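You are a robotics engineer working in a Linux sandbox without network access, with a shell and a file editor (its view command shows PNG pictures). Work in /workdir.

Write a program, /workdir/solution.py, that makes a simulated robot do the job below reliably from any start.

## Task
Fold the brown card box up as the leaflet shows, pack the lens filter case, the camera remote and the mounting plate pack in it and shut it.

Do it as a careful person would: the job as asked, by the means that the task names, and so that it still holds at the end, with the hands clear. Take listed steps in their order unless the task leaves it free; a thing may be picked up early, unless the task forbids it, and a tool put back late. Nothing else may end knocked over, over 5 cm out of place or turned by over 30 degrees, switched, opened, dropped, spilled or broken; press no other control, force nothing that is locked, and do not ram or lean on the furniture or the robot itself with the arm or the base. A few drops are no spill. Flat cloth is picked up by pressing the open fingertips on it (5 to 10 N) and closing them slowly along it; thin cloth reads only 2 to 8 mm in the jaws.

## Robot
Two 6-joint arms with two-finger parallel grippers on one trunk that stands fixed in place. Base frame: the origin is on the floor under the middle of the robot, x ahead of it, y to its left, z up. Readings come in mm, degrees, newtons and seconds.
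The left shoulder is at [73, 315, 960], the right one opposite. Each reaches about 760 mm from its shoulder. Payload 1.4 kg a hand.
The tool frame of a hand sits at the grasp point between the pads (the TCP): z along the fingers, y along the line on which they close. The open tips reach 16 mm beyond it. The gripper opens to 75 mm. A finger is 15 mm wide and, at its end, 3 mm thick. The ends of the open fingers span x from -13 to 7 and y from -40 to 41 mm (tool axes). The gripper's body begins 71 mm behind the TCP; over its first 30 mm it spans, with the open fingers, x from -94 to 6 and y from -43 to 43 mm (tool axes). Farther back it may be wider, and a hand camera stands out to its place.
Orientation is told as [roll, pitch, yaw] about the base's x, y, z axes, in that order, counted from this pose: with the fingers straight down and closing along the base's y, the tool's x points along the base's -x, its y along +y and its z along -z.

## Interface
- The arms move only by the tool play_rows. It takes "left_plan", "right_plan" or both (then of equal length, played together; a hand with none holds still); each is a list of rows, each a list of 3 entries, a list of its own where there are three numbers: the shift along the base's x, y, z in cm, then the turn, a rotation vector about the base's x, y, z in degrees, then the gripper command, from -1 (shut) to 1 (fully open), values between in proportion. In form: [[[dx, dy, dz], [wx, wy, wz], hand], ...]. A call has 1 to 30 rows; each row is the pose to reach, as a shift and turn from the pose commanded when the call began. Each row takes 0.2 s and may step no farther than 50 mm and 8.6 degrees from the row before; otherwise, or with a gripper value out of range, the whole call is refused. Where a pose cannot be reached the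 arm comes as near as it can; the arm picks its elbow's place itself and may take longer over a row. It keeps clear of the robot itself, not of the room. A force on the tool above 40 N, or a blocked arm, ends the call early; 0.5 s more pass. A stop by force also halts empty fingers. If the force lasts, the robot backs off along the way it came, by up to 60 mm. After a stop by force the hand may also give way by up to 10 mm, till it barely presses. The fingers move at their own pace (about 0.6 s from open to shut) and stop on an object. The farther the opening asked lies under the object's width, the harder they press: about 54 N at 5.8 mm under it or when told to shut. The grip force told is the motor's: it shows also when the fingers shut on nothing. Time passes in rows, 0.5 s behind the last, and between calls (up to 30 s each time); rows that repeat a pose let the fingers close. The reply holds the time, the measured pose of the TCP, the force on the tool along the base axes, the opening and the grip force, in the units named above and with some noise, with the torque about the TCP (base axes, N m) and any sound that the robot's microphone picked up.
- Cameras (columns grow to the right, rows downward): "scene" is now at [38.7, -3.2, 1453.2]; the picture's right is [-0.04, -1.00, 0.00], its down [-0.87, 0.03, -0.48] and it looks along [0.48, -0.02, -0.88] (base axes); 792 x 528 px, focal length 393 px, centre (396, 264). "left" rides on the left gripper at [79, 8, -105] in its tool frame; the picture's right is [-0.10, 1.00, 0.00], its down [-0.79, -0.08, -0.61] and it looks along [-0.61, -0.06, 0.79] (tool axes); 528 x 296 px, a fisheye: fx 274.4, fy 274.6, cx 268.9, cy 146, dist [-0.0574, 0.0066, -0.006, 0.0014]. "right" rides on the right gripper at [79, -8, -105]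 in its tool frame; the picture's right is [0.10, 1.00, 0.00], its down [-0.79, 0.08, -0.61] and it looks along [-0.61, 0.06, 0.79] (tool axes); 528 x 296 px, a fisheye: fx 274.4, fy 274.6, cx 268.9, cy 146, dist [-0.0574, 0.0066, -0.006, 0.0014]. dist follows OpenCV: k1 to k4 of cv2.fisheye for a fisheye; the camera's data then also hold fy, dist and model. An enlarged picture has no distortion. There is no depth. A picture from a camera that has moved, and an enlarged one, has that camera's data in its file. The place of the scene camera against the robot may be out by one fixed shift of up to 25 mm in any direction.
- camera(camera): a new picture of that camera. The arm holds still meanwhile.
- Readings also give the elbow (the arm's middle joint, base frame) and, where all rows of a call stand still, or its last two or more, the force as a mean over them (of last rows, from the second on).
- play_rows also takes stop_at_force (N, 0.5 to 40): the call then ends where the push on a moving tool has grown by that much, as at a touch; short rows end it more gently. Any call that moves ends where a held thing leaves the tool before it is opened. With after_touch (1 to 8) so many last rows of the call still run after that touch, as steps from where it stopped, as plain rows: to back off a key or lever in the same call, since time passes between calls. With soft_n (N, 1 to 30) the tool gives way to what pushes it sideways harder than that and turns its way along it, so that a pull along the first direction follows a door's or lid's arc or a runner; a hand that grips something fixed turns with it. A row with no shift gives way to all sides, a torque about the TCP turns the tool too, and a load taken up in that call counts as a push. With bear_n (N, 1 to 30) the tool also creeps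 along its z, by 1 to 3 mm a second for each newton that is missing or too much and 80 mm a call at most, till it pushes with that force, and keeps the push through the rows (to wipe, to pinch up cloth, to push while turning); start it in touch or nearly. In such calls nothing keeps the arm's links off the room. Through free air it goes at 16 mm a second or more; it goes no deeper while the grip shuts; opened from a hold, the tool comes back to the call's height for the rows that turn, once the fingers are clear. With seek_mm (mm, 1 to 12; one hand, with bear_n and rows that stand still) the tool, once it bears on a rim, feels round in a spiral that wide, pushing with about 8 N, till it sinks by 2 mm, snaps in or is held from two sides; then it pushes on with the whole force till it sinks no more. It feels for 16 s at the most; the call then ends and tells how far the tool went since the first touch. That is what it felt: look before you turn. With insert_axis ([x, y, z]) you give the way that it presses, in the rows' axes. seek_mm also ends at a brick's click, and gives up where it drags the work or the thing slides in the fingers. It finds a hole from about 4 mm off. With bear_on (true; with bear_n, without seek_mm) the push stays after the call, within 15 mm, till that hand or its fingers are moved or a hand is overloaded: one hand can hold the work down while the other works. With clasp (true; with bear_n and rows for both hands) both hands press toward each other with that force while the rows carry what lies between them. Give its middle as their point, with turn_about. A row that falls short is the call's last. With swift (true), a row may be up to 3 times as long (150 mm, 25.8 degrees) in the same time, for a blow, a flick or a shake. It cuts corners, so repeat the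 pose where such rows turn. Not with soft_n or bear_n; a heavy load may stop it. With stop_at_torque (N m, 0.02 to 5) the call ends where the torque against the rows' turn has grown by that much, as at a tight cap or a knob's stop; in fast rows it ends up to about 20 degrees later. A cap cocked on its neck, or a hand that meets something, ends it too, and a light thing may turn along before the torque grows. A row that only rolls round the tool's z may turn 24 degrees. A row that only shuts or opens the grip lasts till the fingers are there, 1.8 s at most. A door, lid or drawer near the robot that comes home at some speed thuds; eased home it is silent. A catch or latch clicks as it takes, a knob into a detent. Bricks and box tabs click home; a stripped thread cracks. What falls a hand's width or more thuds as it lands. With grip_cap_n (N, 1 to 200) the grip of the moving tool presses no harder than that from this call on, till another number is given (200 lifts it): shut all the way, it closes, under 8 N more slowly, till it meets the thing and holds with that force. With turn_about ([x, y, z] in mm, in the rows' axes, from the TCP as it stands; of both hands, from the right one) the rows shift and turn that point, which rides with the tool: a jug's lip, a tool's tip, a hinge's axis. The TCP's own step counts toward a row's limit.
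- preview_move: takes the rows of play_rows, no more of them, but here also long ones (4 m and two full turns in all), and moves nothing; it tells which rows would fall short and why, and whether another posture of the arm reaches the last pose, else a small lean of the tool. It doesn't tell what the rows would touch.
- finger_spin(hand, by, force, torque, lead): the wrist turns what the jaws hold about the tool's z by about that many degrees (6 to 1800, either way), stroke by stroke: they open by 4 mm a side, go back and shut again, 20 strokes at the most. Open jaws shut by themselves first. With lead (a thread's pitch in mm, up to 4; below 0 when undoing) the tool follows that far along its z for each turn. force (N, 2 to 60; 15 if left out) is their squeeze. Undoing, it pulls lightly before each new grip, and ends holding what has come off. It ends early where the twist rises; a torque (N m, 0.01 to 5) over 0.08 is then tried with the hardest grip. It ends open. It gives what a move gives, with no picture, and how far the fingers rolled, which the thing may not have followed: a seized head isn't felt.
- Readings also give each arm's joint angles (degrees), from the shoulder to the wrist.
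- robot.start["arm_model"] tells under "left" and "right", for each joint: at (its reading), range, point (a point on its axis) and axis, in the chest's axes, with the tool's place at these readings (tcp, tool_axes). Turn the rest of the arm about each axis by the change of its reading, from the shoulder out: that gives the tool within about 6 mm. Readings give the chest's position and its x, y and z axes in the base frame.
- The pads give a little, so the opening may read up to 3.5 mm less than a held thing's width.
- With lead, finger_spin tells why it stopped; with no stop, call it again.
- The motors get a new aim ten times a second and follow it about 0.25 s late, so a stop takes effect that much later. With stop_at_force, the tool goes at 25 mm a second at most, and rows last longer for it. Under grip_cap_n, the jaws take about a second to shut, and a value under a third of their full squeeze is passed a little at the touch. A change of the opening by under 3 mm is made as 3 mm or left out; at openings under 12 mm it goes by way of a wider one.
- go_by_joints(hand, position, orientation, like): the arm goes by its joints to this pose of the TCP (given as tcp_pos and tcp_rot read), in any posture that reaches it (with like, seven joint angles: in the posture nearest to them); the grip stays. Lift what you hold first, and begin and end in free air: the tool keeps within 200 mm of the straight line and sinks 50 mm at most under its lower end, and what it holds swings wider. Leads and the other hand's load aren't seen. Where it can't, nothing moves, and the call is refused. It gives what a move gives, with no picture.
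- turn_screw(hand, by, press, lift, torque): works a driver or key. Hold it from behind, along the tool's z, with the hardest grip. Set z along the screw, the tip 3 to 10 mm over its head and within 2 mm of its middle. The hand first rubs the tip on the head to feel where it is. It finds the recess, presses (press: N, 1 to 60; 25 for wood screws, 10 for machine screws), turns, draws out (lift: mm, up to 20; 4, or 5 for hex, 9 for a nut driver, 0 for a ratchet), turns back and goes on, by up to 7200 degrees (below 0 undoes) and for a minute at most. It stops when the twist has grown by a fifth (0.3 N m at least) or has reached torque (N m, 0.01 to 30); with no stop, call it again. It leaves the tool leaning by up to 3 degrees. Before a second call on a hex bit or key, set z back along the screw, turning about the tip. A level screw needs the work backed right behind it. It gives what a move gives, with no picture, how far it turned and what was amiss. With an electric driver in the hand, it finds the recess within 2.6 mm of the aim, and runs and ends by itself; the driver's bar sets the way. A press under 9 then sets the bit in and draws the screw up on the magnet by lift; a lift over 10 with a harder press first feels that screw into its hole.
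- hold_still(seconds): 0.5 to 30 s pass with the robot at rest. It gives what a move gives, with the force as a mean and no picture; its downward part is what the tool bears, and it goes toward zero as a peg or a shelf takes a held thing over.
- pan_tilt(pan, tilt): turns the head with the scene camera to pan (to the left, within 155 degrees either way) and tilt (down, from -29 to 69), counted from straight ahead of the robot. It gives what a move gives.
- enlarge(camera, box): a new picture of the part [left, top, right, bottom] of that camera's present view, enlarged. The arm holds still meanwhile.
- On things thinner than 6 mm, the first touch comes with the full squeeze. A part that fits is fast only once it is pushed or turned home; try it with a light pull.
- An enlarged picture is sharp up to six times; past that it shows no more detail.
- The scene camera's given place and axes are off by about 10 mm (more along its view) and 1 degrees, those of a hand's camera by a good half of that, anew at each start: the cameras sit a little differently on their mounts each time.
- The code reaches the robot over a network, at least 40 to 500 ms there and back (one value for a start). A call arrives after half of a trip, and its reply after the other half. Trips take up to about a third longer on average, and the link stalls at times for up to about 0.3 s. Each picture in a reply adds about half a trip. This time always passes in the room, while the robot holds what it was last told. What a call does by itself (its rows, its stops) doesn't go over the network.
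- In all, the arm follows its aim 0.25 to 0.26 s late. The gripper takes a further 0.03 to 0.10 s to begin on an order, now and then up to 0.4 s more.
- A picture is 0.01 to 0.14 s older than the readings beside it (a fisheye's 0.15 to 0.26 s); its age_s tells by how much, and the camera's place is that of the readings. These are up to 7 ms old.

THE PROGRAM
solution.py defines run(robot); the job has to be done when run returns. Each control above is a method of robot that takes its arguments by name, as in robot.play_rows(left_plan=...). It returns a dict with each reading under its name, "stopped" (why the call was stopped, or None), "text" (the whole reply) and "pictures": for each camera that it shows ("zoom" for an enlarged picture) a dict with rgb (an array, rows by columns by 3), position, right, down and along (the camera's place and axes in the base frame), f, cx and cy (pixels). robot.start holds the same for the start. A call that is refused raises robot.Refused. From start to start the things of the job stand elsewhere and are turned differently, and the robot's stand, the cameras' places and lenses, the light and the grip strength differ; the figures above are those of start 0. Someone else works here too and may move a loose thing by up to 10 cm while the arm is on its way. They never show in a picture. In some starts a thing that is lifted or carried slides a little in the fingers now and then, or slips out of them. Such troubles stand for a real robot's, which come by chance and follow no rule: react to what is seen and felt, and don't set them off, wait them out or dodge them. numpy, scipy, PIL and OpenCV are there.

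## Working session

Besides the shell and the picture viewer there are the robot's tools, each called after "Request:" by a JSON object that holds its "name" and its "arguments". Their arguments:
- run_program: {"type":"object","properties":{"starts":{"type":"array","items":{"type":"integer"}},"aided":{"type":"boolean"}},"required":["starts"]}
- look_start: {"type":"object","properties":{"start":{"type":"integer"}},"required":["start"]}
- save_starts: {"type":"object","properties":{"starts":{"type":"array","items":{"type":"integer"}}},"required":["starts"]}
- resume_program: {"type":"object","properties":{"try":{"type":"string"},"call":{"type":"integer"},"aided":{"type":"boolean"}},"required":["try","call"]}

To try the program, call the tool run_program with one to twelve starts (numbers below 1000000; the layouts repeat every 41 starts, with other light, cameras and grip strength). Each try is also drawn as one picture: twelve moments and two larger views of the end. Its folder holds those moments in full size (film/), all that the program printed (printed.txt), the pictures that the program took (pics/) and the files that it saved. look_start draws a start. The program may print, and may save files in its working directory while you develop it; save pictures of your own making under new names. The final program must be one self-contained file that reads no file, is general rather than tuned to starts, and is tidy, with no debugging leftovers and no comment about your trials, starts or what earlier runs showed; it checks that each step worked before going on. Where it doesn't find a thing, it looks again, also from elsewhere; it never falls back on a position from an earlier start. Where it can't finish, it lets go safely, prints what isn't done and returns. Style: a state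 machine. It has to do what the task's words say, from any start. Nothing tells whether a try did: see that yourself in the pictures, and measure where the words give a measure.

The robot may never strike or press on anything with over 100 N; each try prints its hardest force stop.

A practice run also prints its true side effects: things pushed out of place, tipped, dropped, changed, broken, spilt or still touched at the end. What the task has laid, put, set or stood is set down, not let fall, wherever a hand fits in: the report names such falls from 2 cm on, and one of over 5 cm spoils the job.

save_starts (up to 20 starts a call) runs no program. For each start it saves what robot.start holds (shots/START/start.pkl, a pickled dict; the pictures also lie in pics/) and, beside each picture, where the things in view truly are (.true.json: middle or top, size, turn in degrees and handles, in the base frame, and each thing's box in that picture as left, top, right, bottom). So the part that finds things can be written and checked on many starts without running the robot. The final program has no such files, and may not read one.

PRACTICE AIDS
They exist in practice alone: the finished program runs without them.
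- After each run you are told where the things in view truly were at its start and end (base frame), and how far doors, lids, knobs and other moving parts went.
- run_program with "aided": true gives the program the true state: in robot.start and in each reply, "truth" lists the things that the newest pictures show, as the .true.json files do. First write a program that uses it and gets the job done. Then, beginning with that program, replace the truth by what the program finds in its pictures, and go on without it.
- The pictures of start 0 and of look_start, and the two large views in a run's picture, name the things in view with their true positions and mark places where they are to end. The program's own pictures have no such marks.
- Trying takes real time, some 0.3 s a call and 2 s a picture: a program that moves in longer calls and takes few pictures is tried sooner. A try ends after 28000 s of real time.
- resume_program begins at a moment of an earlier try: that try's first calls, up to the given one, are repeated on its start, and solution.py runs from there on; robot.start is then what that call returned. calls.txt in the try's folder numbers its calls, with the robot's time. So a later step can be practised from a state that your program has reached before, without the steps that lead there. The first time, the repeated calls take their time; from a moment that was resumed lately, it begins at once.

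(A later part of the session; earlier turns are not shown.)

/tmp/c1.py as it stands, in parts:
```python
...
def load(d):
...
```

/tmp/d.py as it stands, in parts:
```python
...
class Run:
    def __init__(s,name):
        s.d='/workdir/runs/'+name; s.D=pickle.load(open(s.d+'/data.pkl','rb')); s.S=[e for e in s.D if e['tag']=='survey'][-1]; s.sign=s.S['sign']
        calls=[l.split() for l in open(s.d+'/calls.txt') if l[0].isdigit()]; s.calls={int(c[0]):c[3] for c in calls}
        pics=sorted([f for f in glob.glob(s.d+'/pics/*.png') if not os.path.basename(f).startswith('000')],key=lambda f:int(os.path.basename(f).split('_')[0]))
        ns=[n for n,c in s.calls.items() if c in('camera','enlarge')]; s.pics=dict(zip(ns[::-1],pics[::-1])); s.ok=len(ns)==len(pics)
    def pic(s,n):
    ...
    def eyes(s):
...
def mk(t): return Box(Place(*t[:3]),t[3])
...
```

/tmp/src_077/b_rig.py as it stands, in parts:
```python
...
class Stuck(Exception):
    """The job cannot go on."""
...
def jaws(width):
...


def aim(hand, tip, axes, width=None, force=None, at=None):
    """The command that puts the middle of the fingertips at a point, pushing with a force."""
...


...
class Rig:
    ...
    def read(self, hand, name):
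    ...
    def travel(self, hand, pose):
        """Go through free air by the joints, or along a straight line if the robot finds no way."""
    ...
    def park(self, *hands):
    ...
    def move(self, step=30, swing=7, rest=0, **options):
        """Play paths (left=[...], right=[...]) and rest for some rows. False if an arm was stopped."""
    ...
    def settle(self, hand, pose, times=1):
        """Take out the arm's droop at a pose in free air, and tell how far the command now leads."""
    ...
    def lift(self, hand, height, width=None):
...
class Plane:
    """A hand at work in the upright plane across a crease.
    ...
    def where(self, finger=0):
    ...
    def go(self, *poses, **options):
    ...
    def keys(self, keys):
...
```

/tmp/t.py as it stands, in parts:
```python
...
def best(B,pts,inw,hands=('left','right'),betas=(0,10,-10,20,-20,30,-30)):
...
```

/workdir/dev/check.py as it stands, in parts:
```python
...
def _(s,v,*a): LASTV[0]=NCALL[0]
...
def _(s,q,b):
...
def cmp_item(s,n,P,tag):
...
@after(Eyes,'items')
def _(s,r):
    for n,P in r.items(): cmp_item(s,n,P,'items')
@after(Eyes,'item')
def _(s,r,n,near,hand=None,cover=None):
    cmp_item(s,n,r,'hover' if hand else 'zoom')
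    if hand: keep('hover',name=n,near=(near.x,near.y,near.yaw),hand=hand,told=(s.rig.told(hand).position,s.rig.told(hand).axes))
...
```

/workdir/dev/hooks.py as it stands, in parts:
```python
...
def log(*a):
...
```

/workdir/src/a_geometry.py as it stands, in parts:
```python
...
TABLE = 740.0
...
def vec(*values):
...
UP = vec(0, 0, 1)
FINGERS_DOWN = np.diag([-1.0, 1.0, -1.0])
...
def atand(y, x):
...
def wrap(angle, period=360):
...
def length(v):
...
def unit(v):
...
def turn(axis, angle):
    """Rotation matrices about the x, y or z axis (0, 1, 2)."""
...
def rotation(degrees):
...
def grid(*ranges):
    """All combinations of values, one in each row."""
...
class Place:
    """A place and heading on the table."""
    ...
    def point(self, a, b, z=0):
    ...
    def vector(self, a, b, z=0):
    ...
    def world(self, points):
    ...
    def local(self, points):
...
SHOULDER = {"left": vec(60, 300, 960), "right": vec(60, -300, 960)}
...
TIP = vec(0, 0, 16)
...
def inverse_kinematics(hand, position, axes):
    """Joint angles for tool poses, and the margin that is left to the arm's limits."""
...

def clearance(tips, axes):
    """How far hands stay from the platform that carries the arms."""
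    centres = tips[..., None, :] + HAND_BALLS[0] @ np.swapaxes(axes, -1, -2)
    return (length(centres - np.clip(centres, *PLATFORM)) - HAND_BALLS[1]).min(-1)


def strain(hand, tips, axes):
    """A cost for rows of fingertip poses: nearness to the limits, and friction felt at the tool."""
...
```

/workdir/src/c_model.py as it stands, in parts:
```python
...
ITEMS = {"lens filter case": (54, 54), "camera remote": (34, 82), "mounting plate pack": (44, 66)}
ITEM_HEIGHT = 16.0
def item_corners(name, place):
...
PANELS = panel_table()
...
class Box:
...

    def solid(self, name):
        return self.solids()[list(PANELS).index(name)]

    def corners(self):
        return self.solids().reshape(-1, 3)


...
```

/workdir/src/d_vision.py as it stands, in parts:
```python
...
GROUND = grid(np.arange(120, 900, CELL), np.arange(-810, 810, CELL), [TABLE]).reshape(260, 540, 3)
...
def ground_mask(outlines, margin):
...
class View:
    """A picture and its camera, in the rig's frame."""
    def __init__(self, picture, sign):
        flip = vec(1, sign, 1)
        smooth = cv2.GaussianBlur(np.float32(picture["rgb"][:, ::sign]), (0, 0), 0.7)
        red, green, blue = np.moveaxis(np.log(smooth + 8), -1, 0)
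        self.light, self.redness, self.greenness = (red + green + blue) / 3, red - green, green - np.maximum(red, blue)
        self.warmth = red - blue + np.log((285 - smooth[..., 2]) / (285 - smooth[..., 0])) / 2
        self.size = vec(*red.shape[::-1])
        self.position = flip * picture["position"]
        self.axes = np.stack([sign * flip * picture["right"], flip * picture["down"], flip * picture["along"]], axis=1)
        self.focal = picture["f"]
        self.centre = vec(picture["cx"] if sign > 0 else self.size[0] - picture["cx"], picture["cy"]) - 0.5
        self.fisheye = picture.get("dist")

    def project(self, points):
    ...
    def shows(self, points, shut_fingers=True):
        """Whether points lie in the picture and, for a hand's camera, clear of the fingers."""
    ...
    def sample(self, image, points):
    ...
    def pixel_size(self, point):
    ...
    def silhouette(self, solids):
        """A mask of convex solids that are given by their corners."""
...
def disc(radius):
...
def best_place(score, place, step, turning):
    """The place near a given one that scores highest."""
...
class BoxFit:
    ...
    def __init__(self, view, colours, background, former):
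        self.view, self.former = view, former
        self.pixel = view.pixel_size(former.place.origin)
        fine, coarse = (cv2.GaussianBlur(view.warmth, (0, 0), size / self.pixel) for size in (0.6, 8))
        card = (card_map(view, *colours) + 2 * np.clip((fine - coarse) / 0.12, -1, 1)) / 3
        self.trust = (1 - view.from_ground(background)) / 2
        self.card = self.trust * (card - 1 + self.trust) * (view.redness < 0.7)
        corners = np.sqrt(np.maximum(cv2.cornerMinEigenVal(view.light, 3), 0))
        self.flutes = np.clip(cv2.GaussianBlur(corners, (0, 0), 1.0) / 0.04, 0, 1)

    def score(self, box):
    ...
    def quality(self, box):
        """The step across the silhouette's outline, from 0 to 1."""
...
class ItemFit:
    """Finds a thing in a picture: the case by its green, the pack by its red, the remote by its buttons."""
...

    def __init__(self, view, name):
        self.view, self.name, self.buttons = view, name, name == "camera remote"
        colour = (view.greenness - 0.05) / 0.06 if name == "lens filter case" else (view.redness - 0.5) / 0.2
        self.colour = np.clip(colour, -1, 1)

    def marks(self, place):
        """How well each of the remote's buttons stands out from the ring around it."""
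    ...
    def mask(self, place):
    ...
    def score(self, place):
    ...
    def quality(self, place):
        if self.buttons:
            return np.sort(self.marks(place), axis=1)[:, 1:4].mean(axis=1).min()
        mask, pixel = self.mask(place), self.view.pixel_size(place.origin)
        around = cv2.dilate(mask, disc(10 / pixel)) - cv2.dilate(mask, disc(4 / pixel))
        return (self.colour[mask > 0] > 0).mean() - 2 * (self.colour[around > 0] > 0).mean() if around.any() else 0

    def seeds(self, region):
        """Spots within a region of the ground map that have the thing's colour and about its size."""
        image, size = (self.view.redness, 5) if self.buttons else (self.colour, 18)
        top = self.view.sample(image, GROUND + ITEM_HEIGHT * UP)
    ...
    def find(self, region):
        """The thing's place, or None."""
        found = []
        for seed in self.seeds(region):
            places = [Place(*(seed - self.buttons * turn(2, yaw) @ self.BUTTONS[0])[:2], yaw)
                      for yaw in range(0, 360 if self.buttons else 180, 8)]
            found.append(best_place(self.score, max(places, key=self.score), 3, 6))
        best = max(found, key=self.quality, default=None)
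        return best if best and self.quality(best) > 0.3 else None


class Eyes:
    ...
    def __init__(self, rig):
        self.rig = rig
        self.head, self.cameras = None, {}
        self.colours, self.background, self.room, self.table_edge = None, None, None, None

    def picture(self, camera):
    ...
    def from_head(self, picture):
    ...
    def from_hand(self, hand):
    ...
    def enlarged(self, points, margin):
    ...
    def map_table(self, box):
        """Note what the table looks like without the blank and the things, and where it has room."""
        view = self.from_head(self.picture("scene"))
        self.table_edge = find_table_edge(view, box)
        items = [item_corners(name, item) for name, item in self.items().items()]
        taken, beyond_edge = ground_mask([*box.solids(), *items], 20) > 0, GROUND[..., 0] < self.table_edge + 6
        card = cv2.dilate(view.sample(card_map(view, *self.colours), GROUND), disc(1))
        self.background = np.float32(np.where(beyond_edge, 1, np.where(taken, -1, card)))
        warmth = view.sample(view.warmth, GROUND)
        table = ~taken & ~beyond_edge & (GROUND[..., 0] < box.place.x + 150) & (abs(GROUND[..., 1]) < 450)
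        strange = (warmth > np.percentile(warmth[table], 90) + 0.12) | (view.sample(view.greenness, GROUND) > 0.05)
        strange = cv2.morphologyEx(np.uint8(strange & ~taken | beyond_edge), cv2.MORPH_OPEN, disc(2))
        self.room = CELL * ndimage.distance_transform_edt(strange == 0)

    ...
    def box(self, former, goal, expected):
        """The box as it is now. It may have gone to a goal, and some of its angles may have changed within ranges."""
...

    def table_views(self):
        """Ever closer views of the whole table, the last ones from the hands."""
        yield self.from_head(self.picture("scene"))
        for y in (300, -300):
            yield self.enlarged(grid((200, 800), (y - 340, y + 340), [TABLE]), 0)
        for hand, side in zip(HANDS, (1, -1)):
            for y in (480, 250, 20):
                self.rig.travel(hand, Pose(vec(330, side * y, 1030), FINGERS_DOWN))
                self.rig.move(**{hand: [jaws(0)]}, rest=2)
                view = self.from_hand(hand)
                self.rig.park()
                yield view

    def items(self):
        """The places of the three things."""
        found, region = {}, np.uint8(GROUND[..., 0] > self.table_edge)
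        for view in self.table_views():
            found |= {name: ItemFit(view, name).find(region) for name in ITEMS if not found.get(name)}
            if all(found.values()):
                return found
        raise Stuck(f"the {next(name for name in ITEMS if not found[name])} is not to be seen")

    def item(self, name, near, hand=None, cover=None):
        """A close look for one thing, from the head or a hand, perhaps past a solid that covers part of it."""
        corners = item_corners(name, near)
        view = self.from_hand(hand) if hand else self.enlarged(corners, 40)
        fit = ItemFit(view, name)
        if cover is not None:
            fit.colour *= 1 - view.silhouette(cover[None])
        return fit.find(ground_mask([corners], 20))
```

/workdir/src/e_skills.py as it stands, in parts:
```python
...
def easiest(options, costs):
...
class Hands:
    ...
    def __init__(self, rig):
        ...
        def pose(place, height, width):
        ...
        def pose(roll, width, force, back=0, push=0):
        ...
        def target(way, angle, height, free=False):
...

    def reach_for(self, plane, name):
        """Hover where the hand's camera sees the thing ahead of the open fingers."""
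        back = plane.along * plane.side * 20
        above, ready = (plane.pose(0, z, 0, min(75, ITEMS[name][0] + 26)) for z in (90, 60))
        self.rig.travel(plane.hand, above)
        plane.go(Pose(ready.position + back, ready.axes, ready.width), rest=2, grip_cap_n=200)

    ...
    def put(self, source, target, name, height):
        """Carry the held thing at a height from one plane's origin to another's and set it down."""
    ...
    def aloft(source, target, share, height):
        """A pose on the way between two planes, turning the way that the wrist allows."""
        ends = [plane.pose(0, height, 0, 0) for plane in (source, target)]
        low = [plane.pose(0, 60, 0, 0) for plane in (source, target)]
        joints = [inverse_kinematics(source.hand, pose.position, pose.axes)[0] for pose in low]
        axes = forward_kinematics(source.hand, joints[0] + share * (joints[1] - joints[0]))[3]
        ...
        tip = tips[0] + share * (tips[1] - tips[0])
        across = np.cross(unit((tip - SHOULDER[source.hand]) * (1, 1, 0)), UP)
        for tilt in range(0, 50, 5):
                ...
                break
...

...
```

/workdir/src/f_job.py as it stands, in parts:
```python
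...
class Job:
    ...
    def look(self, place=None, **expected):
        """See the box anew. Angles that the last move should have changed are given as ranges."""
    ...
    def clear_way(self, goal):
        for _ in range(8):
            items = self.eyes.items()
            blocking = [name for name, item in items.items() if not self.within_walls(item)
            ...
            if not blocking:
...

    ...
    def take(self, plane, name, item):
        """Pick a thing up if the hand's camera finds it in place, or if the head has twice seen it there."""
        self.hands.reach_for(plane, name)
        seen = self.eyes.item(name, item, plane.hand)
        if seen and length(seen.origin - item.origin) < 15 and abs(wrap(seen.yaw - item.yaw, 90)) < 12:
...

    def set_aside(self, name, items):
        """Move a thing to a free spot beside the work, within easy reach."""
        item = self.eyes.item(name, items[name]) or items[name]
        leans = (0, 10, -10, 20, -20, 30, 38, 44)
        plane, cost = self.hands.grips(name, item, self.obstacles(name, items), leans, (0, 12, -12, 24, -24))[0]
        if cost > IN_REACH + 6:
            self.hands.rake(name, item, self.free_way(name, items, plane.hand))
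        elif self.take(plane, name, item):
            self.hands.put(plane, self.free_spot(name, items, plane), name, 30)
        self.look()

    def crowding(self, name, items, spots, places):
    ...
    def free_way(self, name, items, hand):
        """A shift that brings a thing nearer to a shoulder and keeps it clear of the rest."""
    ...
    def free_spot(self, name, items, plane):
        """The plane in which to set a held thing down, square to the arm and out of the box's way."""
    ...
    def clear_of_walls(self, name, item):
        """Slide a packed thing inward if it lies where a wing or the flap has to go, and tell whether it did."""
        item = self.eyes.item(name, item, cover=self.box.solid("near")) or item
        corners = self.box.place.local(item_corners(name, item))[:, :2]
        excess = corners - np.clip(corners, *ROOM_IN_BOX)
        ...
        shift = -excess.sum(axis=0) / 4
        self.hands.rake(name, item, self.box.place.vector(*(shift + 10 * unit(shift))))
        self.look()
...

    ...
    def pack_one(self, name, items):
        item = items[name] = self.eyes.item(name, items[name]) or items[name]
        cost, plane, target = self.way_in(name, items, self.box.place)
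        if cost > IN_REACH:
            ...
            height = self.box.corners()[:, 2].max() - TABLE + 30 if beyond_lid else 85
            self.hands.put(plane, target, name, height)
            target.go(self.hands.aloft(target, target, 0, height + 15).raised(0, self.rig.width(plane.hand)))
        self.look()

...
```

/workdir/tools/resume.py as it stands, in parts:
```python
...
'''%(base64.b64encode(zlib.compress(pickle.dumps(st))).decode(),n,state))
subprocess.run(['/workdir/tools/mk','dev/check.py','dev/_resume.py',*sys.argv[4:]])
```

View /tmp/c123.png

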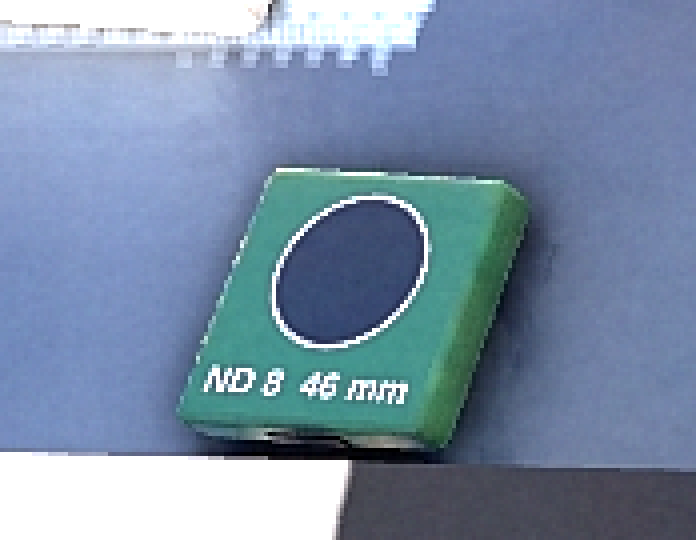

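Request:
{"name": "save_starts", "arguments": {"starts": [41,42,43,44,45,46,47,48,49,50,51,52,53,54,55,56,57,58,59,60]}}

```text
shots/41: start.pkl, pics/000_scene.true.json, pics/000_right.true.json, pics/000_left.true.json
shots/42: start.pkl, pics/000_scene.true.json, pics/000_right.true.json, pics/000_left.true.json
shots/43: start.pkl, pics/000_scene.true.json, pics/000_right.true.json, pics/000_left.true.json
shots/44: start.pkl, pics/000_scene.true.json, pics/000_right.true.json, pics/000_left.true.json
shots/45: start.pkl, pics/000_scene.true.json, pics/000_right.true.json, pics/000_left.true.json
shots/46: start.pkl, pics/000_scene.true.json, pics/000_right.true.json, pics/000_left.true.json
shots/47: start.pkl, pics/000_scene.true.json, pics/000_right.true.json, pics/000_left.true.json
shots/48: start.pkl, pics/000_scene.true.json, pics/000_right.true.json, pics/000_left.true.json
shots/49: start.pkl, pics/000_scene.true.json, pics/000_right.true.json, pics/000_left.true.json
shots/50: start.pkl, pics/000_scene.true.json, pics/000_right.true.json, pics/000_left.true.json
shots/51: start.pkl, pics/000_scene.true.json, pics/000_right.true.json, pics/000_left.true.json
shots/52: start.pkl, pics/000_scene.true.json, pics/000_right.true.json, pics/000_left.true.json
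shots/53: start.pkl, pics/000_scene.true.json, pics/000_right.true.json, pics/000_left.true.json
shots/54: start.pkl, pics/000_scene.true.json, pics/000_right.true.json, pics/000_left.true.json
shots/55: start.pkl, pics/000_scene.true.json, pics/000_right.true.json, pics/000_left.true.json
shots/56: start.pkl, pics/000_scene.true.json, pics/000_right.true.json, pics/000_left.true.json
shots/57: start.pkl, pics/000_scene.true.json, pics/000_right.true.json, pics/000_left.true.json
shots/58: start.pkl, pics/000_scene.true.json, pics/000_right.true.json, pics/000_left.true.json
shots/59: start.pkl, pics/000_scene.true.json, pics/000_right.true.json, pics/000_left.true.json
shots/60: start.pkl, pics/000_scene.true.json, pics/000_right.true.json, pics/000_left.true.json
```

Request:
{"name": "save_starts", "arguments": {"starts": [61,62,63,64,65,66,67,68,69,70,71,72,73,74,75,76,77,78,79,80]}}

```text
shots/61: start.pkl, pics/000_scene.true.json, pics/000_right.true.json, pics/000_left.true.json
shots/62: start.pkl, pics/000_scene.true.json, pics/000_right.true.json, pics/000_left.true.json
shots/63: start.pkl, pics/000_scene.true.json, pics/000_right.true.json, pics/000_left.true.json
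shots/64: start.pkl, pics/000_scene.true.json, pics/000_right.true.json, pics/000_left.true.json
shots/65: start.pkl, pics/000_scene.true.json, pics/000_right.true.json, pics/000_left.true.json
shots/66: start.pkl, pics/000_scene.true.json, pics/000_right.true.json, pics/000_left.true.json
shots/67: start.pkl, pics/000_scene.true.json, pics/000_right.true.json, pics/000_left.true.json
shots/68: start.pkl, pics/000_scene.true.json, pics/000_right.true.json, pics/000_left.true.json
shots/69: start.pkl, pics/000_scene.true.json, pics/000_right.true.json, pics/000_left.true.json
shots/70: start.pkl, pics/000_scene.true.json, pics/000_right.true.json, pics/000_left.true.json
shots/71: start.pkl, pics/000_scene.true.json, pics/000_right.true.json, pics/000_left.true.json
shots/72: start.pkl, pics/000_scene.true.json, pics/000_right.true.json, pics/000_left.true.json
shots/73: start.pkl, pics/000_scene.true.json, pics/000_right.true.json, pics/000_left.true.json
shots/74: start.pkl, pics/000_scene.true.json, pics/000_right.true.json, pics/000_left.true.json
shots/75: start.pkl, pics/000_scene.true.json, pics/000_right.true.json, pics/000_left.true.json
shots/76: start.pkl, pics/000_scene.true.json, pics/000_right.true.json, pics/000_left.true.json
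shots/77: start.pkl, pics/000_scene.true.json, pics/000_right.true.json, pics/000_left.true.json
shots/78: start.pkl, pics/000_scene.true.json, pics/000_right.true.json, pics/000_left.true.json
shots/79: start.pkl, pics/000_scene.true.json, pics/000_right.true.json, pics/000_left.true.json
shots/80: start.pkl, pics/000_scene.true.json, pics/000_right.true.json, pics/000_left.true.json
```

```bash
cd /workdir && cat > /tmp/i2.py <<'E'
exec(open('/tmp/d.py').read())
rows=[]; tiles=[]
for s in range(81):
    f=f'shots/{s}/pics/000_scene.'
    if not os.path.exists(f+'png'): continue
    j=json.load(open(f+'json')); j['rgb']=cv2.imread(f+'png')[...,::-1]
    for k in('position','right','down','along'): j[k]=np.array(j[k])
    v=View(j,1); T=json.load(open(f+'true.json')); T=T if isinstance(T,list) else T.get('things',T); T={t['name']:t for t in T}
    sm=np.log(cv2.GaussianBlur(np.float32(j['rgb']),(0,0),.7)+8); G=sm[...,1]-(sm[...,0]+sm[...,2])/2
    o=[s]
    key=[k for k in T[ 'brown card box'] if 'box' in k or 'pic' in k]
    def crop(n,m=0):
        l,t,r,b=map(int,T[n][key[0]]); return slice(max(0,t-m),b+m),slice(max(0,l-m),r+m)
    if 'lens filter case' not in T or 'mounting plate pack' not in T: continue
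    c=crop('lens filter case',2); p=crop('mounting plate pack',2); b=crop('brown card box')
    tab=v.sample(G,GROUND[60:180,120:420]); tabr=v.sample(v.redness,GROUND[60:180,120:420])
    rows.append((s,np.percentile(v.greenness[c],85),np.percentile(G[c],85),np.percentile(tab,20),np.percentile(tab,50),np.percentile(tab,97),np.percentile(v.redness[p],80),np.percentile(tabr,97)))
R=np.array(rows); np.set_printoptions(precision=2)
print('cols: old case, new case, tab20, tab50, tab97, pack red, table red97')
print(R[:,1:].min(0),np.median(R[:,1:],0),R[:,1:].max(0),sep='\n')
for i in (1,2,6): print(R[np.argsort(R[:,i])[:5]])
print(R[np.argsort(-R[:,5])[:5]]); print(R[np.argsort(-R[:,7])[:5]])
E
python3 /tmp/i2.py
```

```text
Traceback (most recent call last):
  File "/tmp/i2.py", line 15, in <module>
    c=crop('lens filter case',2); p=crop('mounting plate pack',2); b=crop('brown card box')
                                    ~~~~^^^^^^^^^^^^^^^^^^^^^^^^^
  File "/tmp/i2.py", line 13, in crop
    l,t,r,b=map(int,T[n][key[0]]); return slice(max(0,t-m),b+m),slice(max(0,l-m),r+m)
                    ~~~~^^^^^^^^
KeyError: 'box'
```

```bash
cd /workdir && python3 - <<'E'
s=open('/tmp/i2.py').read()
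s=s.replace("if 'lens filter case' not in T or 'mounting plate pack' not in T: continue","if any('box' not in T.get(n,{}) for n in('lens filter case','mounting plate pack')): continue").replace("; b=crop('brown card box')","")
open('/tmp/i2.py','w').write(s)
E
python3 /tmp/i2.py
```

```text
cols: old case, new case, tab20, tab50, tab97, pack red, table red97
[-0.02  0.04 -0.07 -0.03  0.03  0.18  0.09]
[ 0.22  0.31 -0.02  0.    0.07  0.81  0.22]
[0.37 0.48 0.01 0.03 0.11 1.07 0.33]
[[52.   -0.02  0.04 -0.03 -0.    0.05  0.89  0.32]
 [60.   -0.01  0.2  -0.04 -0.01  0.03  0.74  0.18]
 [49.    0.    0.21 -0.03 -0.    0.04  0.74  0.19]
 [13.    0.04  0.22 -0.01  0.    0.04  0.64  0.23]
 [66.    0.04  0.24 -0.04 -0.01  0.05  0.92  0.15]]
[[52.   -0.02  0.04 -0.03 -0.    0.05  0.89  0.32]
 [73.    0.04  0.17 -0.07 -0.02  0.04  0.74  0.17]
 [60.   -0.01  0.2  -0.04 -0.01  0.03  0.74  0.18]
 [21.    0.15  0.2   0.    0.01  0.07  0.48  0.31]
 [54.    0.08  0.2  -0.01  0.01  0.06  0.51  0.29]]
[[34.    0.15  0.23 -0.02  0.01  0.09  0.18  0.22]
 [45.    0.25  0.36 -0.01  0.    0.07  0.19  0.15]
 [76.    0.21  0.25 -0.03  0.01  0.07  0.36  0.19]
 [65.    0.23  0.34 -0.03 -0.01  0.05  0.39  0.15]
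 [21.    0.15  0.2   0.    0.01  0.07  0.48  0.31]]
[[68.    0.24  0.27 -0.07 -0.02  0.11  0.96  0.28]
 [36.    0.28  0.41  0.    0.02  0.09  0.59  0.14]
 [27.    0.18  0.25  0.01  0.02  0.09  1.07  0.18]
 [61.    0.34  0.37  0.    0.03  0.09  0.8   0.28]
 [20.    0.28  0.33 -0.01  0.02  0.09  0.65  0.2 ]]
[[16.    0.29  0.31 -0.01 -0.    0.07  0.95  0.33]
 [52.   -0.02  0.04 -0.03 -0.    0.05  0.89  0.32]
 [21.    0.15  0.2   0.    0.01  0.07  0.48  0.31]
 [ 6.    0.27  0.3  -0.02  0.    0.08  0.9   0.3 ]
 [75.    0.15  0.22  0.01  0.02  0.08  0.8   0.3 ]]
```

```bash
cd /workdir && python3 - <<'E'
import json,cv2,numpy as np
t=[]
for s,n in [(52,0),(73,0),(60,0),(21,0),(54,0),(49,0),(34,1),(45,1),(76,1),(65,1),(21,1),(54,1)]:
    f=f'shots/{s}/pics/000_scene.'; im=cv2.imread(f+'png'); T=json.load(open(f+'true.json')); T=T if isinstance(T,list) else T.get('things',T); T={t['name']:t for t in T}
    l,u,r,b=T[['lens filter case','mounting plate pack'][n]]['box']; x,y=int((l+r)/2),int((u+b)/2)
    c=cv2.resize(cv2.getRectSubPix(im,(60,60),(x,y)),(180,180),interpolation=cv2.INTER_CUBIC); cv2.putText(c,str(s),(3,15),0,.6,(0,0,255),2); t.append(c)
cv2.imwrite('view/a.png',np.vstack([np.hstack(t[:6]),np.hstack(t[6:])]))
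E
```

```text
(no output)
```

View /workdir/view/a.png

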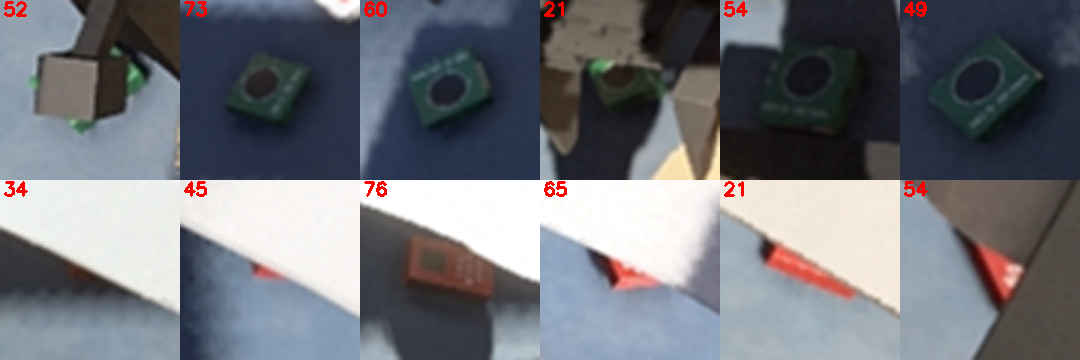

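```bash
cd /workdir && cp -r src /tmp/src_080b && python3 - <<'E'
import re
def sub(f,a,b,n=1):
    s=open(f).read(); assert s.count(a)>=1,(f,a); open(f,'w').write(s.replace(a,b) if n==0 else s.replace(a,b,n))
V='src/d_vision.py'
sub(V,'''        self.light, self.redness, self.greenness = (red + green + blue) / 3, red - green, green - np.maximum(red, blue)
''','''        self.light, self.redness = (red + green + blue) / 3, red - green
        tint = green - (red + blue) / 2
        self.green, self.red = np.minimum(tint - 0.09, green - red), np.minimum(-tint - 0.1, red - green - 0.3)
''')
sub(V,"(view.redness < 0.7)","(view.red < 0.05)")
sub(V,"(view.sample(view.greenness, GROUND) > 0.05)","(view.sample(view.green, GROUND) > 0.02)")
sub(V,'''    def __init__(self, view, name):
        self.view, self.name, self.buttons = view, name, name == "camera remote"
        colour = (view.greenness - 0.05) / 0.06 if name == "lens filter case" else (view.redness - 0.5) / 0.2
        self.colour = np.clip(colour, -1, 1)
''','''    def __init__(self, view, name, box):
        self.view, self.name, self.buttons = view, name, name == "camera remote"
        hidden = view.silhouette(box.standing())
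        self.colour = np.clip((view.green if name == "lens filter case" else view.red) / 0.07, hidden - 1.0, 1)
        self.colour = np.float32(self.colour)
''')
sub(V,'''        mask, pixel = self.mask(place), self.view.pixel_size(place.origin)
        around = cv2.dilate(mask, disc(10 / pixel)) - cv2.dilate(mask, disc(4 / pixel))
        return (self.colour[mask > 0] > 0).mean() - 2 * (self.colour[around > 0] > 0).mean() if around.any() else 0
''','''        mask, pixel = self.mask(place), self.view.pixel_size(place.origin)
        around = cv2.dilate(mask, disc(10 / pixel)) - cv2.dilate(mask, disc(4 / pixel))
        within, beyond = self.colour[mask > 0], self.colour[around > 0]
        if not beyond.size:
            return 0.0
        return (within > 0).sum() / max(np.count_nonzero(within), within.size / 2) - 2 * (beyond > 0).mean()
''')
sub(V,'''        """The thing's place, or None."""
''','''        """Places that may be the thing's, the likeliest first."""
''')
sub(V,'''        best = max(found, key=self.quality, default=None)
        return best if best and self.quality(best) > 0.3 else None
''','''        return sorted((place for place in found if self.quality(place) > 0.3), key=self.quality, reverse=True)
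''')
sub(V,'''        self.head, self.cameras = None, {}
''','''        self.head, self.cameras, self.last_seen = None, {}, {}
''')
sub(V,"for name, item in self.items().items()]","for name, item in self.items(box).items()]")
s=open(V).read(); i=s.index("    def table_views(self):")
s=s[:i]+'''    def table_views(self):
        """Ever closer views of the whole table, the last ones from the hands."""
        yield self.from_head(self.picture("scene"))
        for y in (300, -300):
            yield self.enlarged(grid((200, 800), (y - 340, y + 340), [TABLE]), 0)
        for hand, side in zip(HANDS, (1, -1)):
            for y, yaw in ((330, -80), (430, 0), (330, 70), (120, -90)):
                tip = vec(400, side * y, TABLE + 235)
                self.rig.travel(hand, aim(hand, tip, tilted_into_reach(hand, tip, turn(2, side * yaw) @ FINGERS_DOWN)))
                self.rig.move(**{hand: [jaws(0)]}, rest=2)
                view = self.from_hand(hand)
                self.rig.park()
                yield view

    def search(self, name, box):
        """Look for a thing all over the table. What the head finds has to bear a close look."""
        region = np.uint8((GROUND[..., 0] > self.table_edge) & (abs(GROUND[..., 1]) < 680))
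        for view in self.table_views():
            for place in ItemFit(view, name, box).find(region):
                found = place if view.fisheye else self.item(name, place, box)
                if found:
                    return found
        raise Stuck(f"the {name} is not to be seen")

    def items(self, box):
        """The places of the three things."""
        for name in ITEMS:
            former = self.last_seen.get(name)
            self.last_seen[name] = former and self.item(name, former, box) or self.search(name, box)
        return dict(self.last_seen)

    def item(self, name, near, box, hand=None):
        """A close look from the head or a hand for a thing near a place. None if it is not there."""
        corners = item_corners(name, near)
        view = self.from_hand(hand) if hand else self.enlarged(corners, 40)
        return next(iter(ItemFit(view, name, box).find(ground_mask([corners], 20))), None)
'''
open(V,'w').write(s)
sub('src/c_model.py','''    def corners(self):
        return self.solids().reshape(-1, 3)
''','''    def standing(self):
        """The parts of the panels that rise above the things and may hide them."""
        solids = self.solids()
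        return np.maximum(solids[solids[..., 2].max(axis=1) > TABLE + 30], (-np.inf, -np.inf, TABLE + 20))

    def corners(self):
        return self.solids().reshape(-1, 3)
''')
sub('src/c_model.py','''    def solid(self, name):
        return self.solids()[list(PANELS).index(name)]

''','')
sub('src/a_geometry.py','''def clearance(tips, axes):''','''def tilted_into_reach(hand, tip, axes):
    """Tool axes, tilted away from the shoulder as far as it takes to reach a point."""
    across = np.cross(unit((tip - SHOULDER[hand]) * (1, 1, 0)), UP)
    for tilt in range(0, 50, 5):
        tilted = rotation(across * tilt) @ axes
        if inverse_kinematics(hand, tip - tilted @ TIP, tilted)[1] > 6:
            break
    return tilted


def clearance(tips, axes):''')
S='src/e_skills.py'
s=open(S).read(); i=s.index("        across = np.cross(unit((tip - SHOULDER[source.hand])")
s=s[:i]+'''        return aim(source.hand, tip, tilted_into_reach(source.hand, tip, axes), 0)

    def raking_way(self, item, shift, starts):
        """The easiest way (plane, roll, start) to slide a thing. Of the starts along the shift, the first is the best."""
        options = [(Plane(self.rig, hand, item.origin, unit(shift), side), roll, start)
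                   for start in starts for hand in HANDS for side in (1, -1) for roll in (20, 35, 42, 50, 57)]
        costs = [strain(plane.hand, *plane.keys(((start - 8, 8, roll), (start, 70, roll), (start + length(shift), 8, roll))))
                 + 0.2 * roll + 12 * starts.index(start) for plane, roll, start in options]
        return easiest(options, costs)[0]

    def rake(self, plane, roll, start, distance):
        """Press shut fingers on a thing that the jaws cannot take, or hook them over its edge, and slide it."""
        plane.go(plane.pose(start, 42, roll, 0), rest=2)
        plane.bias = self.rig.settle(plane.hand, plane.pose(start, 42, roll, 0))
        plane.go(plane.pose(start, ITEM_HEIGHT - 5, roll, 0, push=(0, -3)), step=8, rest=1)
        z = plane.where()[1]
        plane.go(plane.pose(start + distance, z, roll, 0, push=(1.5, -3)), step=12, rest=1)
        self.rig.lift(plane.hand, 70)
'''
open(S,'w').write(s)
sub(S,'''    def reach_for(self, plane, name):
        """Hover where the hand's camera sees the thing ahead of the open fingers."""
        back = plane.along * plane.side * 20
        above, ready = (plane.pose(0, z, 0, min(75, ITEMS[name][0] + 26)) for z in (90, 60))
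''','''    def reach_for(self, plane, name, roll=0):
        """Hover where the hand's camera sees the thing ahead of the open fingers."""
        back = plane.along * plane.side * 20
        above, ready = (plane.pose(0, z + roll / 4, roll, min(75, ITEMS[name][0] + 26)) for z in (90, 60))
''')
J='src/f_job.py'
sub(J,"self.eyes.items()","self.eyes.items(self.box)",0)
sub(J,"self.eyes.item(name, item, plane.hand)","self.eyes.item(name, item, self.box, plane.hand)")
sub(J,'''        item = self.eyes.item(name, items[name]) or items[name]
        leans''','''        item = items[name]
        leans''')
sub(J,'''            self.hands.rake(name, item, self.free_way(name, items, plane.hand))
        elif self.take(plane, name, item):
            self.hands.put(plane, self.free_spot(name, items, plane), name, 30)
        self.look()
''','''            shift = self.free_way(name, items, plane.hand)
            half = np.min(vec(*ITEMS[name]) / 2 / np.maximum(abs(unit(shift) @ item.axes)[:2], 0.01))
            self.slide(name, item, shift, (-half - 7, 0, half - 12))
        elif self.take(plane, name, item):
            self.deliver(plane, self.free_spot(name, items, plane), name, 30)
        self.look()

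    def slide(self, name, item, shift, starts):
        plane, roll, start = self.hands.raking_way(item, shift, starts)
        self.hands.reach_for(plane, name, roll)
        plane.origin = (self.eyes.item(name, item, self.box, plane.hand) or item).origin
        self.hands.rake(plane, roll, start, length(shift))

    def deliver(self, source, target, name, height):
        if self.hands.put(source, target, name, height):
            self.eyes.last_seen[name] = Place(*target.origin[:2], atand(target.inward[1], target.inward[0]))
''')
sub(J,'''        item = self.eyes.item(name, item, cover=self.box.solid("near")) or item
''','')
sub(J,"self.hands.rake(name, item, self.box.place.vector(*(shift + 10 * unit(shift))))","self.slide(name, item, self.box.place.vector(*(shift + 10 * unit(shift))), (0,))")
sub(J,"        item = items[name] = self.eyes.item(name, items[name]) or items[name]\n","        item = items[name]\n")
sub(J,"            self.hands.put(plane, target, name, height)\n","            self.deliver(plane, target, name, height)\n")
C='dev/check.py'
sub(C,"def _(s,r):\n    for n,P in r.items(): cmp_item(s,n,P,'items')","def _(s,r,box):\n    for n,P in r.items(): cmp_item(s,n,P,'items')")
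sub(C,"def _(s,r,n,near,hand=None,cover=None):\n    cmp_item(s,n,r,'hover' if hand else 'zoom')","def _(s,r,n,near,box,hand=None):\n    if hand or not r: cmp_item(s,n,r,'hover' if hand else 'zoom')")
E
cat > tools/ibench.py <<'E'
exec(open('/tmp/d.py').read())
import multiprocessing as mp
def job(name):
    r=Run(name)
    if not r.ok or 'box' not in r.S['truth']: return []
    e=r.eyes(); out=[]; sg=r.sign
    t=r.S['truth']['box']; T=Place(t['centre'][0],t['centre'][1]*sg,wrap(t['yaw']+180) if sg>0 else -wrap(t['yaw'])); M=Place(*r.S['box'][:3])
    def tr(ev,n):
        t=ev['truth'][n]; p=M.world(T.local(vec(t['centre'][0],t['centre'][1]*sg,740))); return Place(p[0],p[1],t['yaw']*sg+M.yaw-T.yaw)
    ev=[x for x in r.D if x['tag'] in('survey','box')]; done=set()
    for n,f in sorted(r.pics.items()):
        if not('scene' in f or 'zoom' in f): continue
        b=[x for x in ev if x['n']<=n]; a=[x for x in ev if x['n']>n]
        if not b: continue
        b=b[-1]; a=a[0] if a else b; box=mk(b.get('now') or b['box']); v=None
        if b['n']==n or n-b['n']>12: continue
        for it in ITEMS:
            if it not in b['truth']: continue
            P=tr(a,it)
            if length(tr(b,it).origin-P.origin)>2: continue
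            key=(it,round(P.x/5),round(P.y/5),'zoom' in f,b['n']//200)
            if key in done: continue
            v=v or e.from_head(r.pic(n))
            if not v.shows(item_corners(it,P)).all(): continue
            done.add(key)
            F=ItemFit(v,it,box); L=F.find(np.uint8((GROUND[...,0]>e.table_edge)&(abs(GROUND[...,1])<680)))
            good=[p for p in L if length(p.origin-P.origin)<20]; bad=[p for p in L if length(p.origin-P.origin)>=20]
            out.append((name,n,it.split()[-1],v.pixel_size(P.origin),F.quality(good[0]) if good else -1,length(good[0].origin-P.origin) if good else -1,abs(wrap(good[0].yaw-P.yaw,90)) if good else -1,F.quality(bad[0]) if bad else 0,(round(P.x),round(P.y)),(round(bad[0].x),round(bad[0].y)) if bad else None))
    return out
names=[os.path.basename(d) for p in sys.argv[1:] for d in sorted(glob.glob('/workdir/runs/'+p)) if os.path.exists(d+'/data.pkl')]
R=sum(mp.Pool().map(job,names),[])
for it in('case','remote','pack'):
  for lo,hi in((0,.8),(.8,9)):
    A=np.array([x[3:8] for x in R if x[2]==it and lo<x[3]<=hi]).reshape(-1,5); G=A[A[:,1]>0]
    if len(G): print(it,'px',lo,'n',len(A),'missed',len(A)-len(G),'q min/med %.2f %.2f'%(G[:,1].min(),np.median(G[:,1])),'err med/max %.1f %.1f'%(np.median(G[:,2]),G[:,2].max()),'yaw %.1f %.1f'%(np.median(G[:,3]),G[:,3].max()),'false',(A[:,4]>0).sum())
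for x in R:
    if x[4]<.42 or x[7]>0 or x[6]>8: print(*['%.2f'%y if isinstance(y,(float,np.floating)) else y for y in x])
E
time python3 tools/ibench.py '077*' '080*' '076*' 2>&1 | tail -50
```

```text
case px 0.8 n 72 missed 4 q min/med 0.36 0.74 err med/max 2.1 8.4 yaw 1.3 38.9 false 0
remote px 0 n 8 missed 0 q min/med 0.77 0.78 err med/max 2.1 2.8 yaw 0.9 3.7 false 0
remote px 0.8 n 73 missed 9 q min/med 0.32 0.63 err med/max 1.7 5.1 yaw 0.4 2.3 false 1
pack px 0 n 2 missed 0 q min/med 0.36 0.60 err med/max 2.6 4.4 yaw 13.9 27.1 false 0
pack px 0.8 n 57 missed 0 q min/med 0.81 0.88 err med/max 2.8 5.6 yaw 0.9 4.7 false 0
077_start0 123 remote 2.56 0.41 1.04 0.69 0 (637, 454) None
077_start0 407 remote 2.56 0.41 1.09 0.47 0 (637, 454) None
077_start6 123 case 2.40 0.62 5.25 24.06 0 (561, 453) None
077_start6 603 remote 1.96 -1 -1 -1 0 (410, 165) None
077_start6 604 remote 1.06 -1 -1 -1 0.32 (410, 165) (435, 144)
077_start8 617 case 2.76 -1 -1 -1 0 (450, 110) None
080_start18 124 remote 3.55 -1 -1 -1 0 (726, 440) None
080_start18 215 remote 3.55 -1 -1 -1 0 (726, 440) None
080_start18 407 remote 3.55 -1 -1 -1 0 (726, 440) None
080_start18 607 remote 3.55 -1 -1 -1 0 (726, 440) None
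080_start28 224 remote 3.27 -1 -1 -1 0 (542, 546) None
080_start28 225 remote 1.32 0.33 1.44 2.03 0 (542, 546) None
080_start28 622 remote 2.57 0.32 1.66 0.56 0 (397, 162) None
080_start3 140 case 2.48 0.36 2.52 38.85 0 (342, 434) None
080_start3 762 remote 2.84 0.41 3.32 0.02 0 (714, 274) None
080_start3 795 remote 2.86 0.38 3.05 0.74 0 (723, 273) None
080_start3 806 remote 2.86 0.39 3.25 0.43 0 (723, 273) None
080_start37 141 case 2.39 -1 -1 -1 0 (314, 600) None
080_start37 218 case 2.39 -1 -1 -1 0 (314, 600) None
080_start37 419 case 2.39 -1 -1 -1 0 (314, 600) None
080_start37 614 pack 0.42 0.36 4.40 27.15 0 (635, -399) None
080_start38 159 remote 2.77 -1 -1 -1 0 (522, 462) None
080_start38 219 remote 2.77 -1 -1 -1 0 (522, 462) None
real	0m29.567s
user	0m31.282s
sys	0m1.076s
```

```bash
cd /workdir && cat > /tmp/i3.py <<'E'
exec(open('/tmp/d.py').read())
t=[]
for name,n,it,xy in [('080_start37',614,2,(635,-399)),('080_start37',141,0,(314,600)),('080_start3',140,0,(342,434)),('077_start6',123,0,(561,453)),('077_start8',617,0,(450,110)),('077_start6',604,1,(410,165))]:
    r=Run(name); e=r.eyes(); v=e.from_head(r.pic(n)); p=v.project(vec(*xy,750)); s=int(130/v.pixel_size(vec(*xy,750)))
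    rgb=np.ascontiguousarray(r.pic(n)['rgb'][:,::r.sign,::-1]); col=np.uint8(127+127*np.clip((v.red if it==2 else v.green)/.07,-1,1))
    t.append(np.vstack([cv2.resize(cv2.getRectSubPix(im,(s,s),tuple(p)),(200,200),interpolation=cv2.INTER_CUBIC) for im in(rgb,cv2.cvtColor(col,cv2.COLOR_GRAY2BGR))]))
cv2.imwrite('view/a.png',np.hstack(t))
E
python3 /tmp/i3.py
```

```text
(no output)
```

View /workdir/view/a.png

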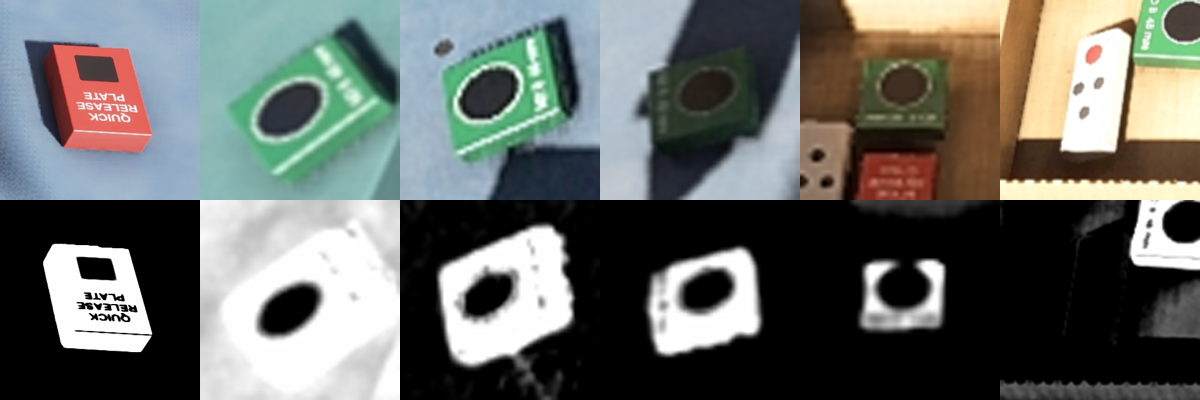

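```bash
cd /workdir && cat > /tmp/i4.py <<'E'
exec(open('/tmp/d.py').read())
np.set_printoptions(precision=2)
for name,n,P in [('077_start6',604,(410,165)),('080_start28',225,(542,546)),('080_start28',622,(397,162))]:
    r=Run(name); e=r.eyes(); v=e.from_head(r.pic(n)); b=[x for x in r.D if x['tag']=='box' and x['n']<=n][-1]
    F=ItemFit(v,'camera remote',mk(b['now'])); S=F.seeds(np.uint8((GROUND[...,0]>e.table_edge)&(abs(GROUND[...,1])<680)))
    print(name,np.round(length(S[:,:2]-P)))
    best=max((best_place(F.score,Place(*P,y),3,6) for y in range(0,360,10)),key=F.score); print(best.x,best.y,best.yaw,F.score(best),F.quality(best)); print(F.marks(best))
r=Run('080_start37'); cv2.imwrite('view/a.png',np.hstack([r.pic(141)['rgb'][...,::-1],cv2.resize(cv2.imread(r.d+'/room.png'),(540,528))]))
E
python3 /tmp/i4.py
```

```text
077_start6 [ 66.  53.  29.  50. 475. 462. 502. 449. 437. 431. 429. 431.  67. 436. 445.  25.]
413.95134109156675 172.12259549403643 270.20774322354663 0.58232605 0.2475801
[[0.79 0.79 0.79 0.79 0.76 0.79 0.79 0.79]
 [0.45 0.53 0.52 0.18 0.2  0.14 0.5  0.36]
 [0.45 0.45 0.34 0.35 0.45 0.45 0.45 0.45]
 [0.76 0.76 0.76 0.76 0.76 0.76 0.76 0.76]]
080_start28 [ 25. 430. 509. 465. 157. 159. 481. 495. 558. 580. 197. 237. 131. 157. 174. 136.]
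542.4785265290823 544.6668617869799 269.82676090198424 0.79076344 0.3358657
[[0.91 0.91 0.91 0.91 0.91 0.91 0.89 0.9 ]
 [0.64 0.62 0.69 0.98 0.97 0.98 0.98 0.74]
 [0.92 0.92 0.92 0.07 0.02 0.02 0.92 0.92]
 [0.92 0.63 0.65 0.98 0.98 0.98 0.98 0.64]]
080_start28 [538. 555. 546. 591. 575. 580.  26. 300. 373. 574. 558. 483. 521. 486. 492. 481.]
397.95359853501986 163.49308833482436 268.0619731538775 0.688339 0.3229347
[[ 0.73  0.74  0.72  0.72  0.73  0.73  0.71  0.73]
 [ 0.72  0.72  0.71  0.7   0.6   0.73  0.73  0.72]
 [ 0.76  0.79  0.78  0.76  0.81  0.8   0.79  0.81]
 [ 0.84  0.89  0.9   0.89  0.84 -0.09 -0.2   0.22]]
```

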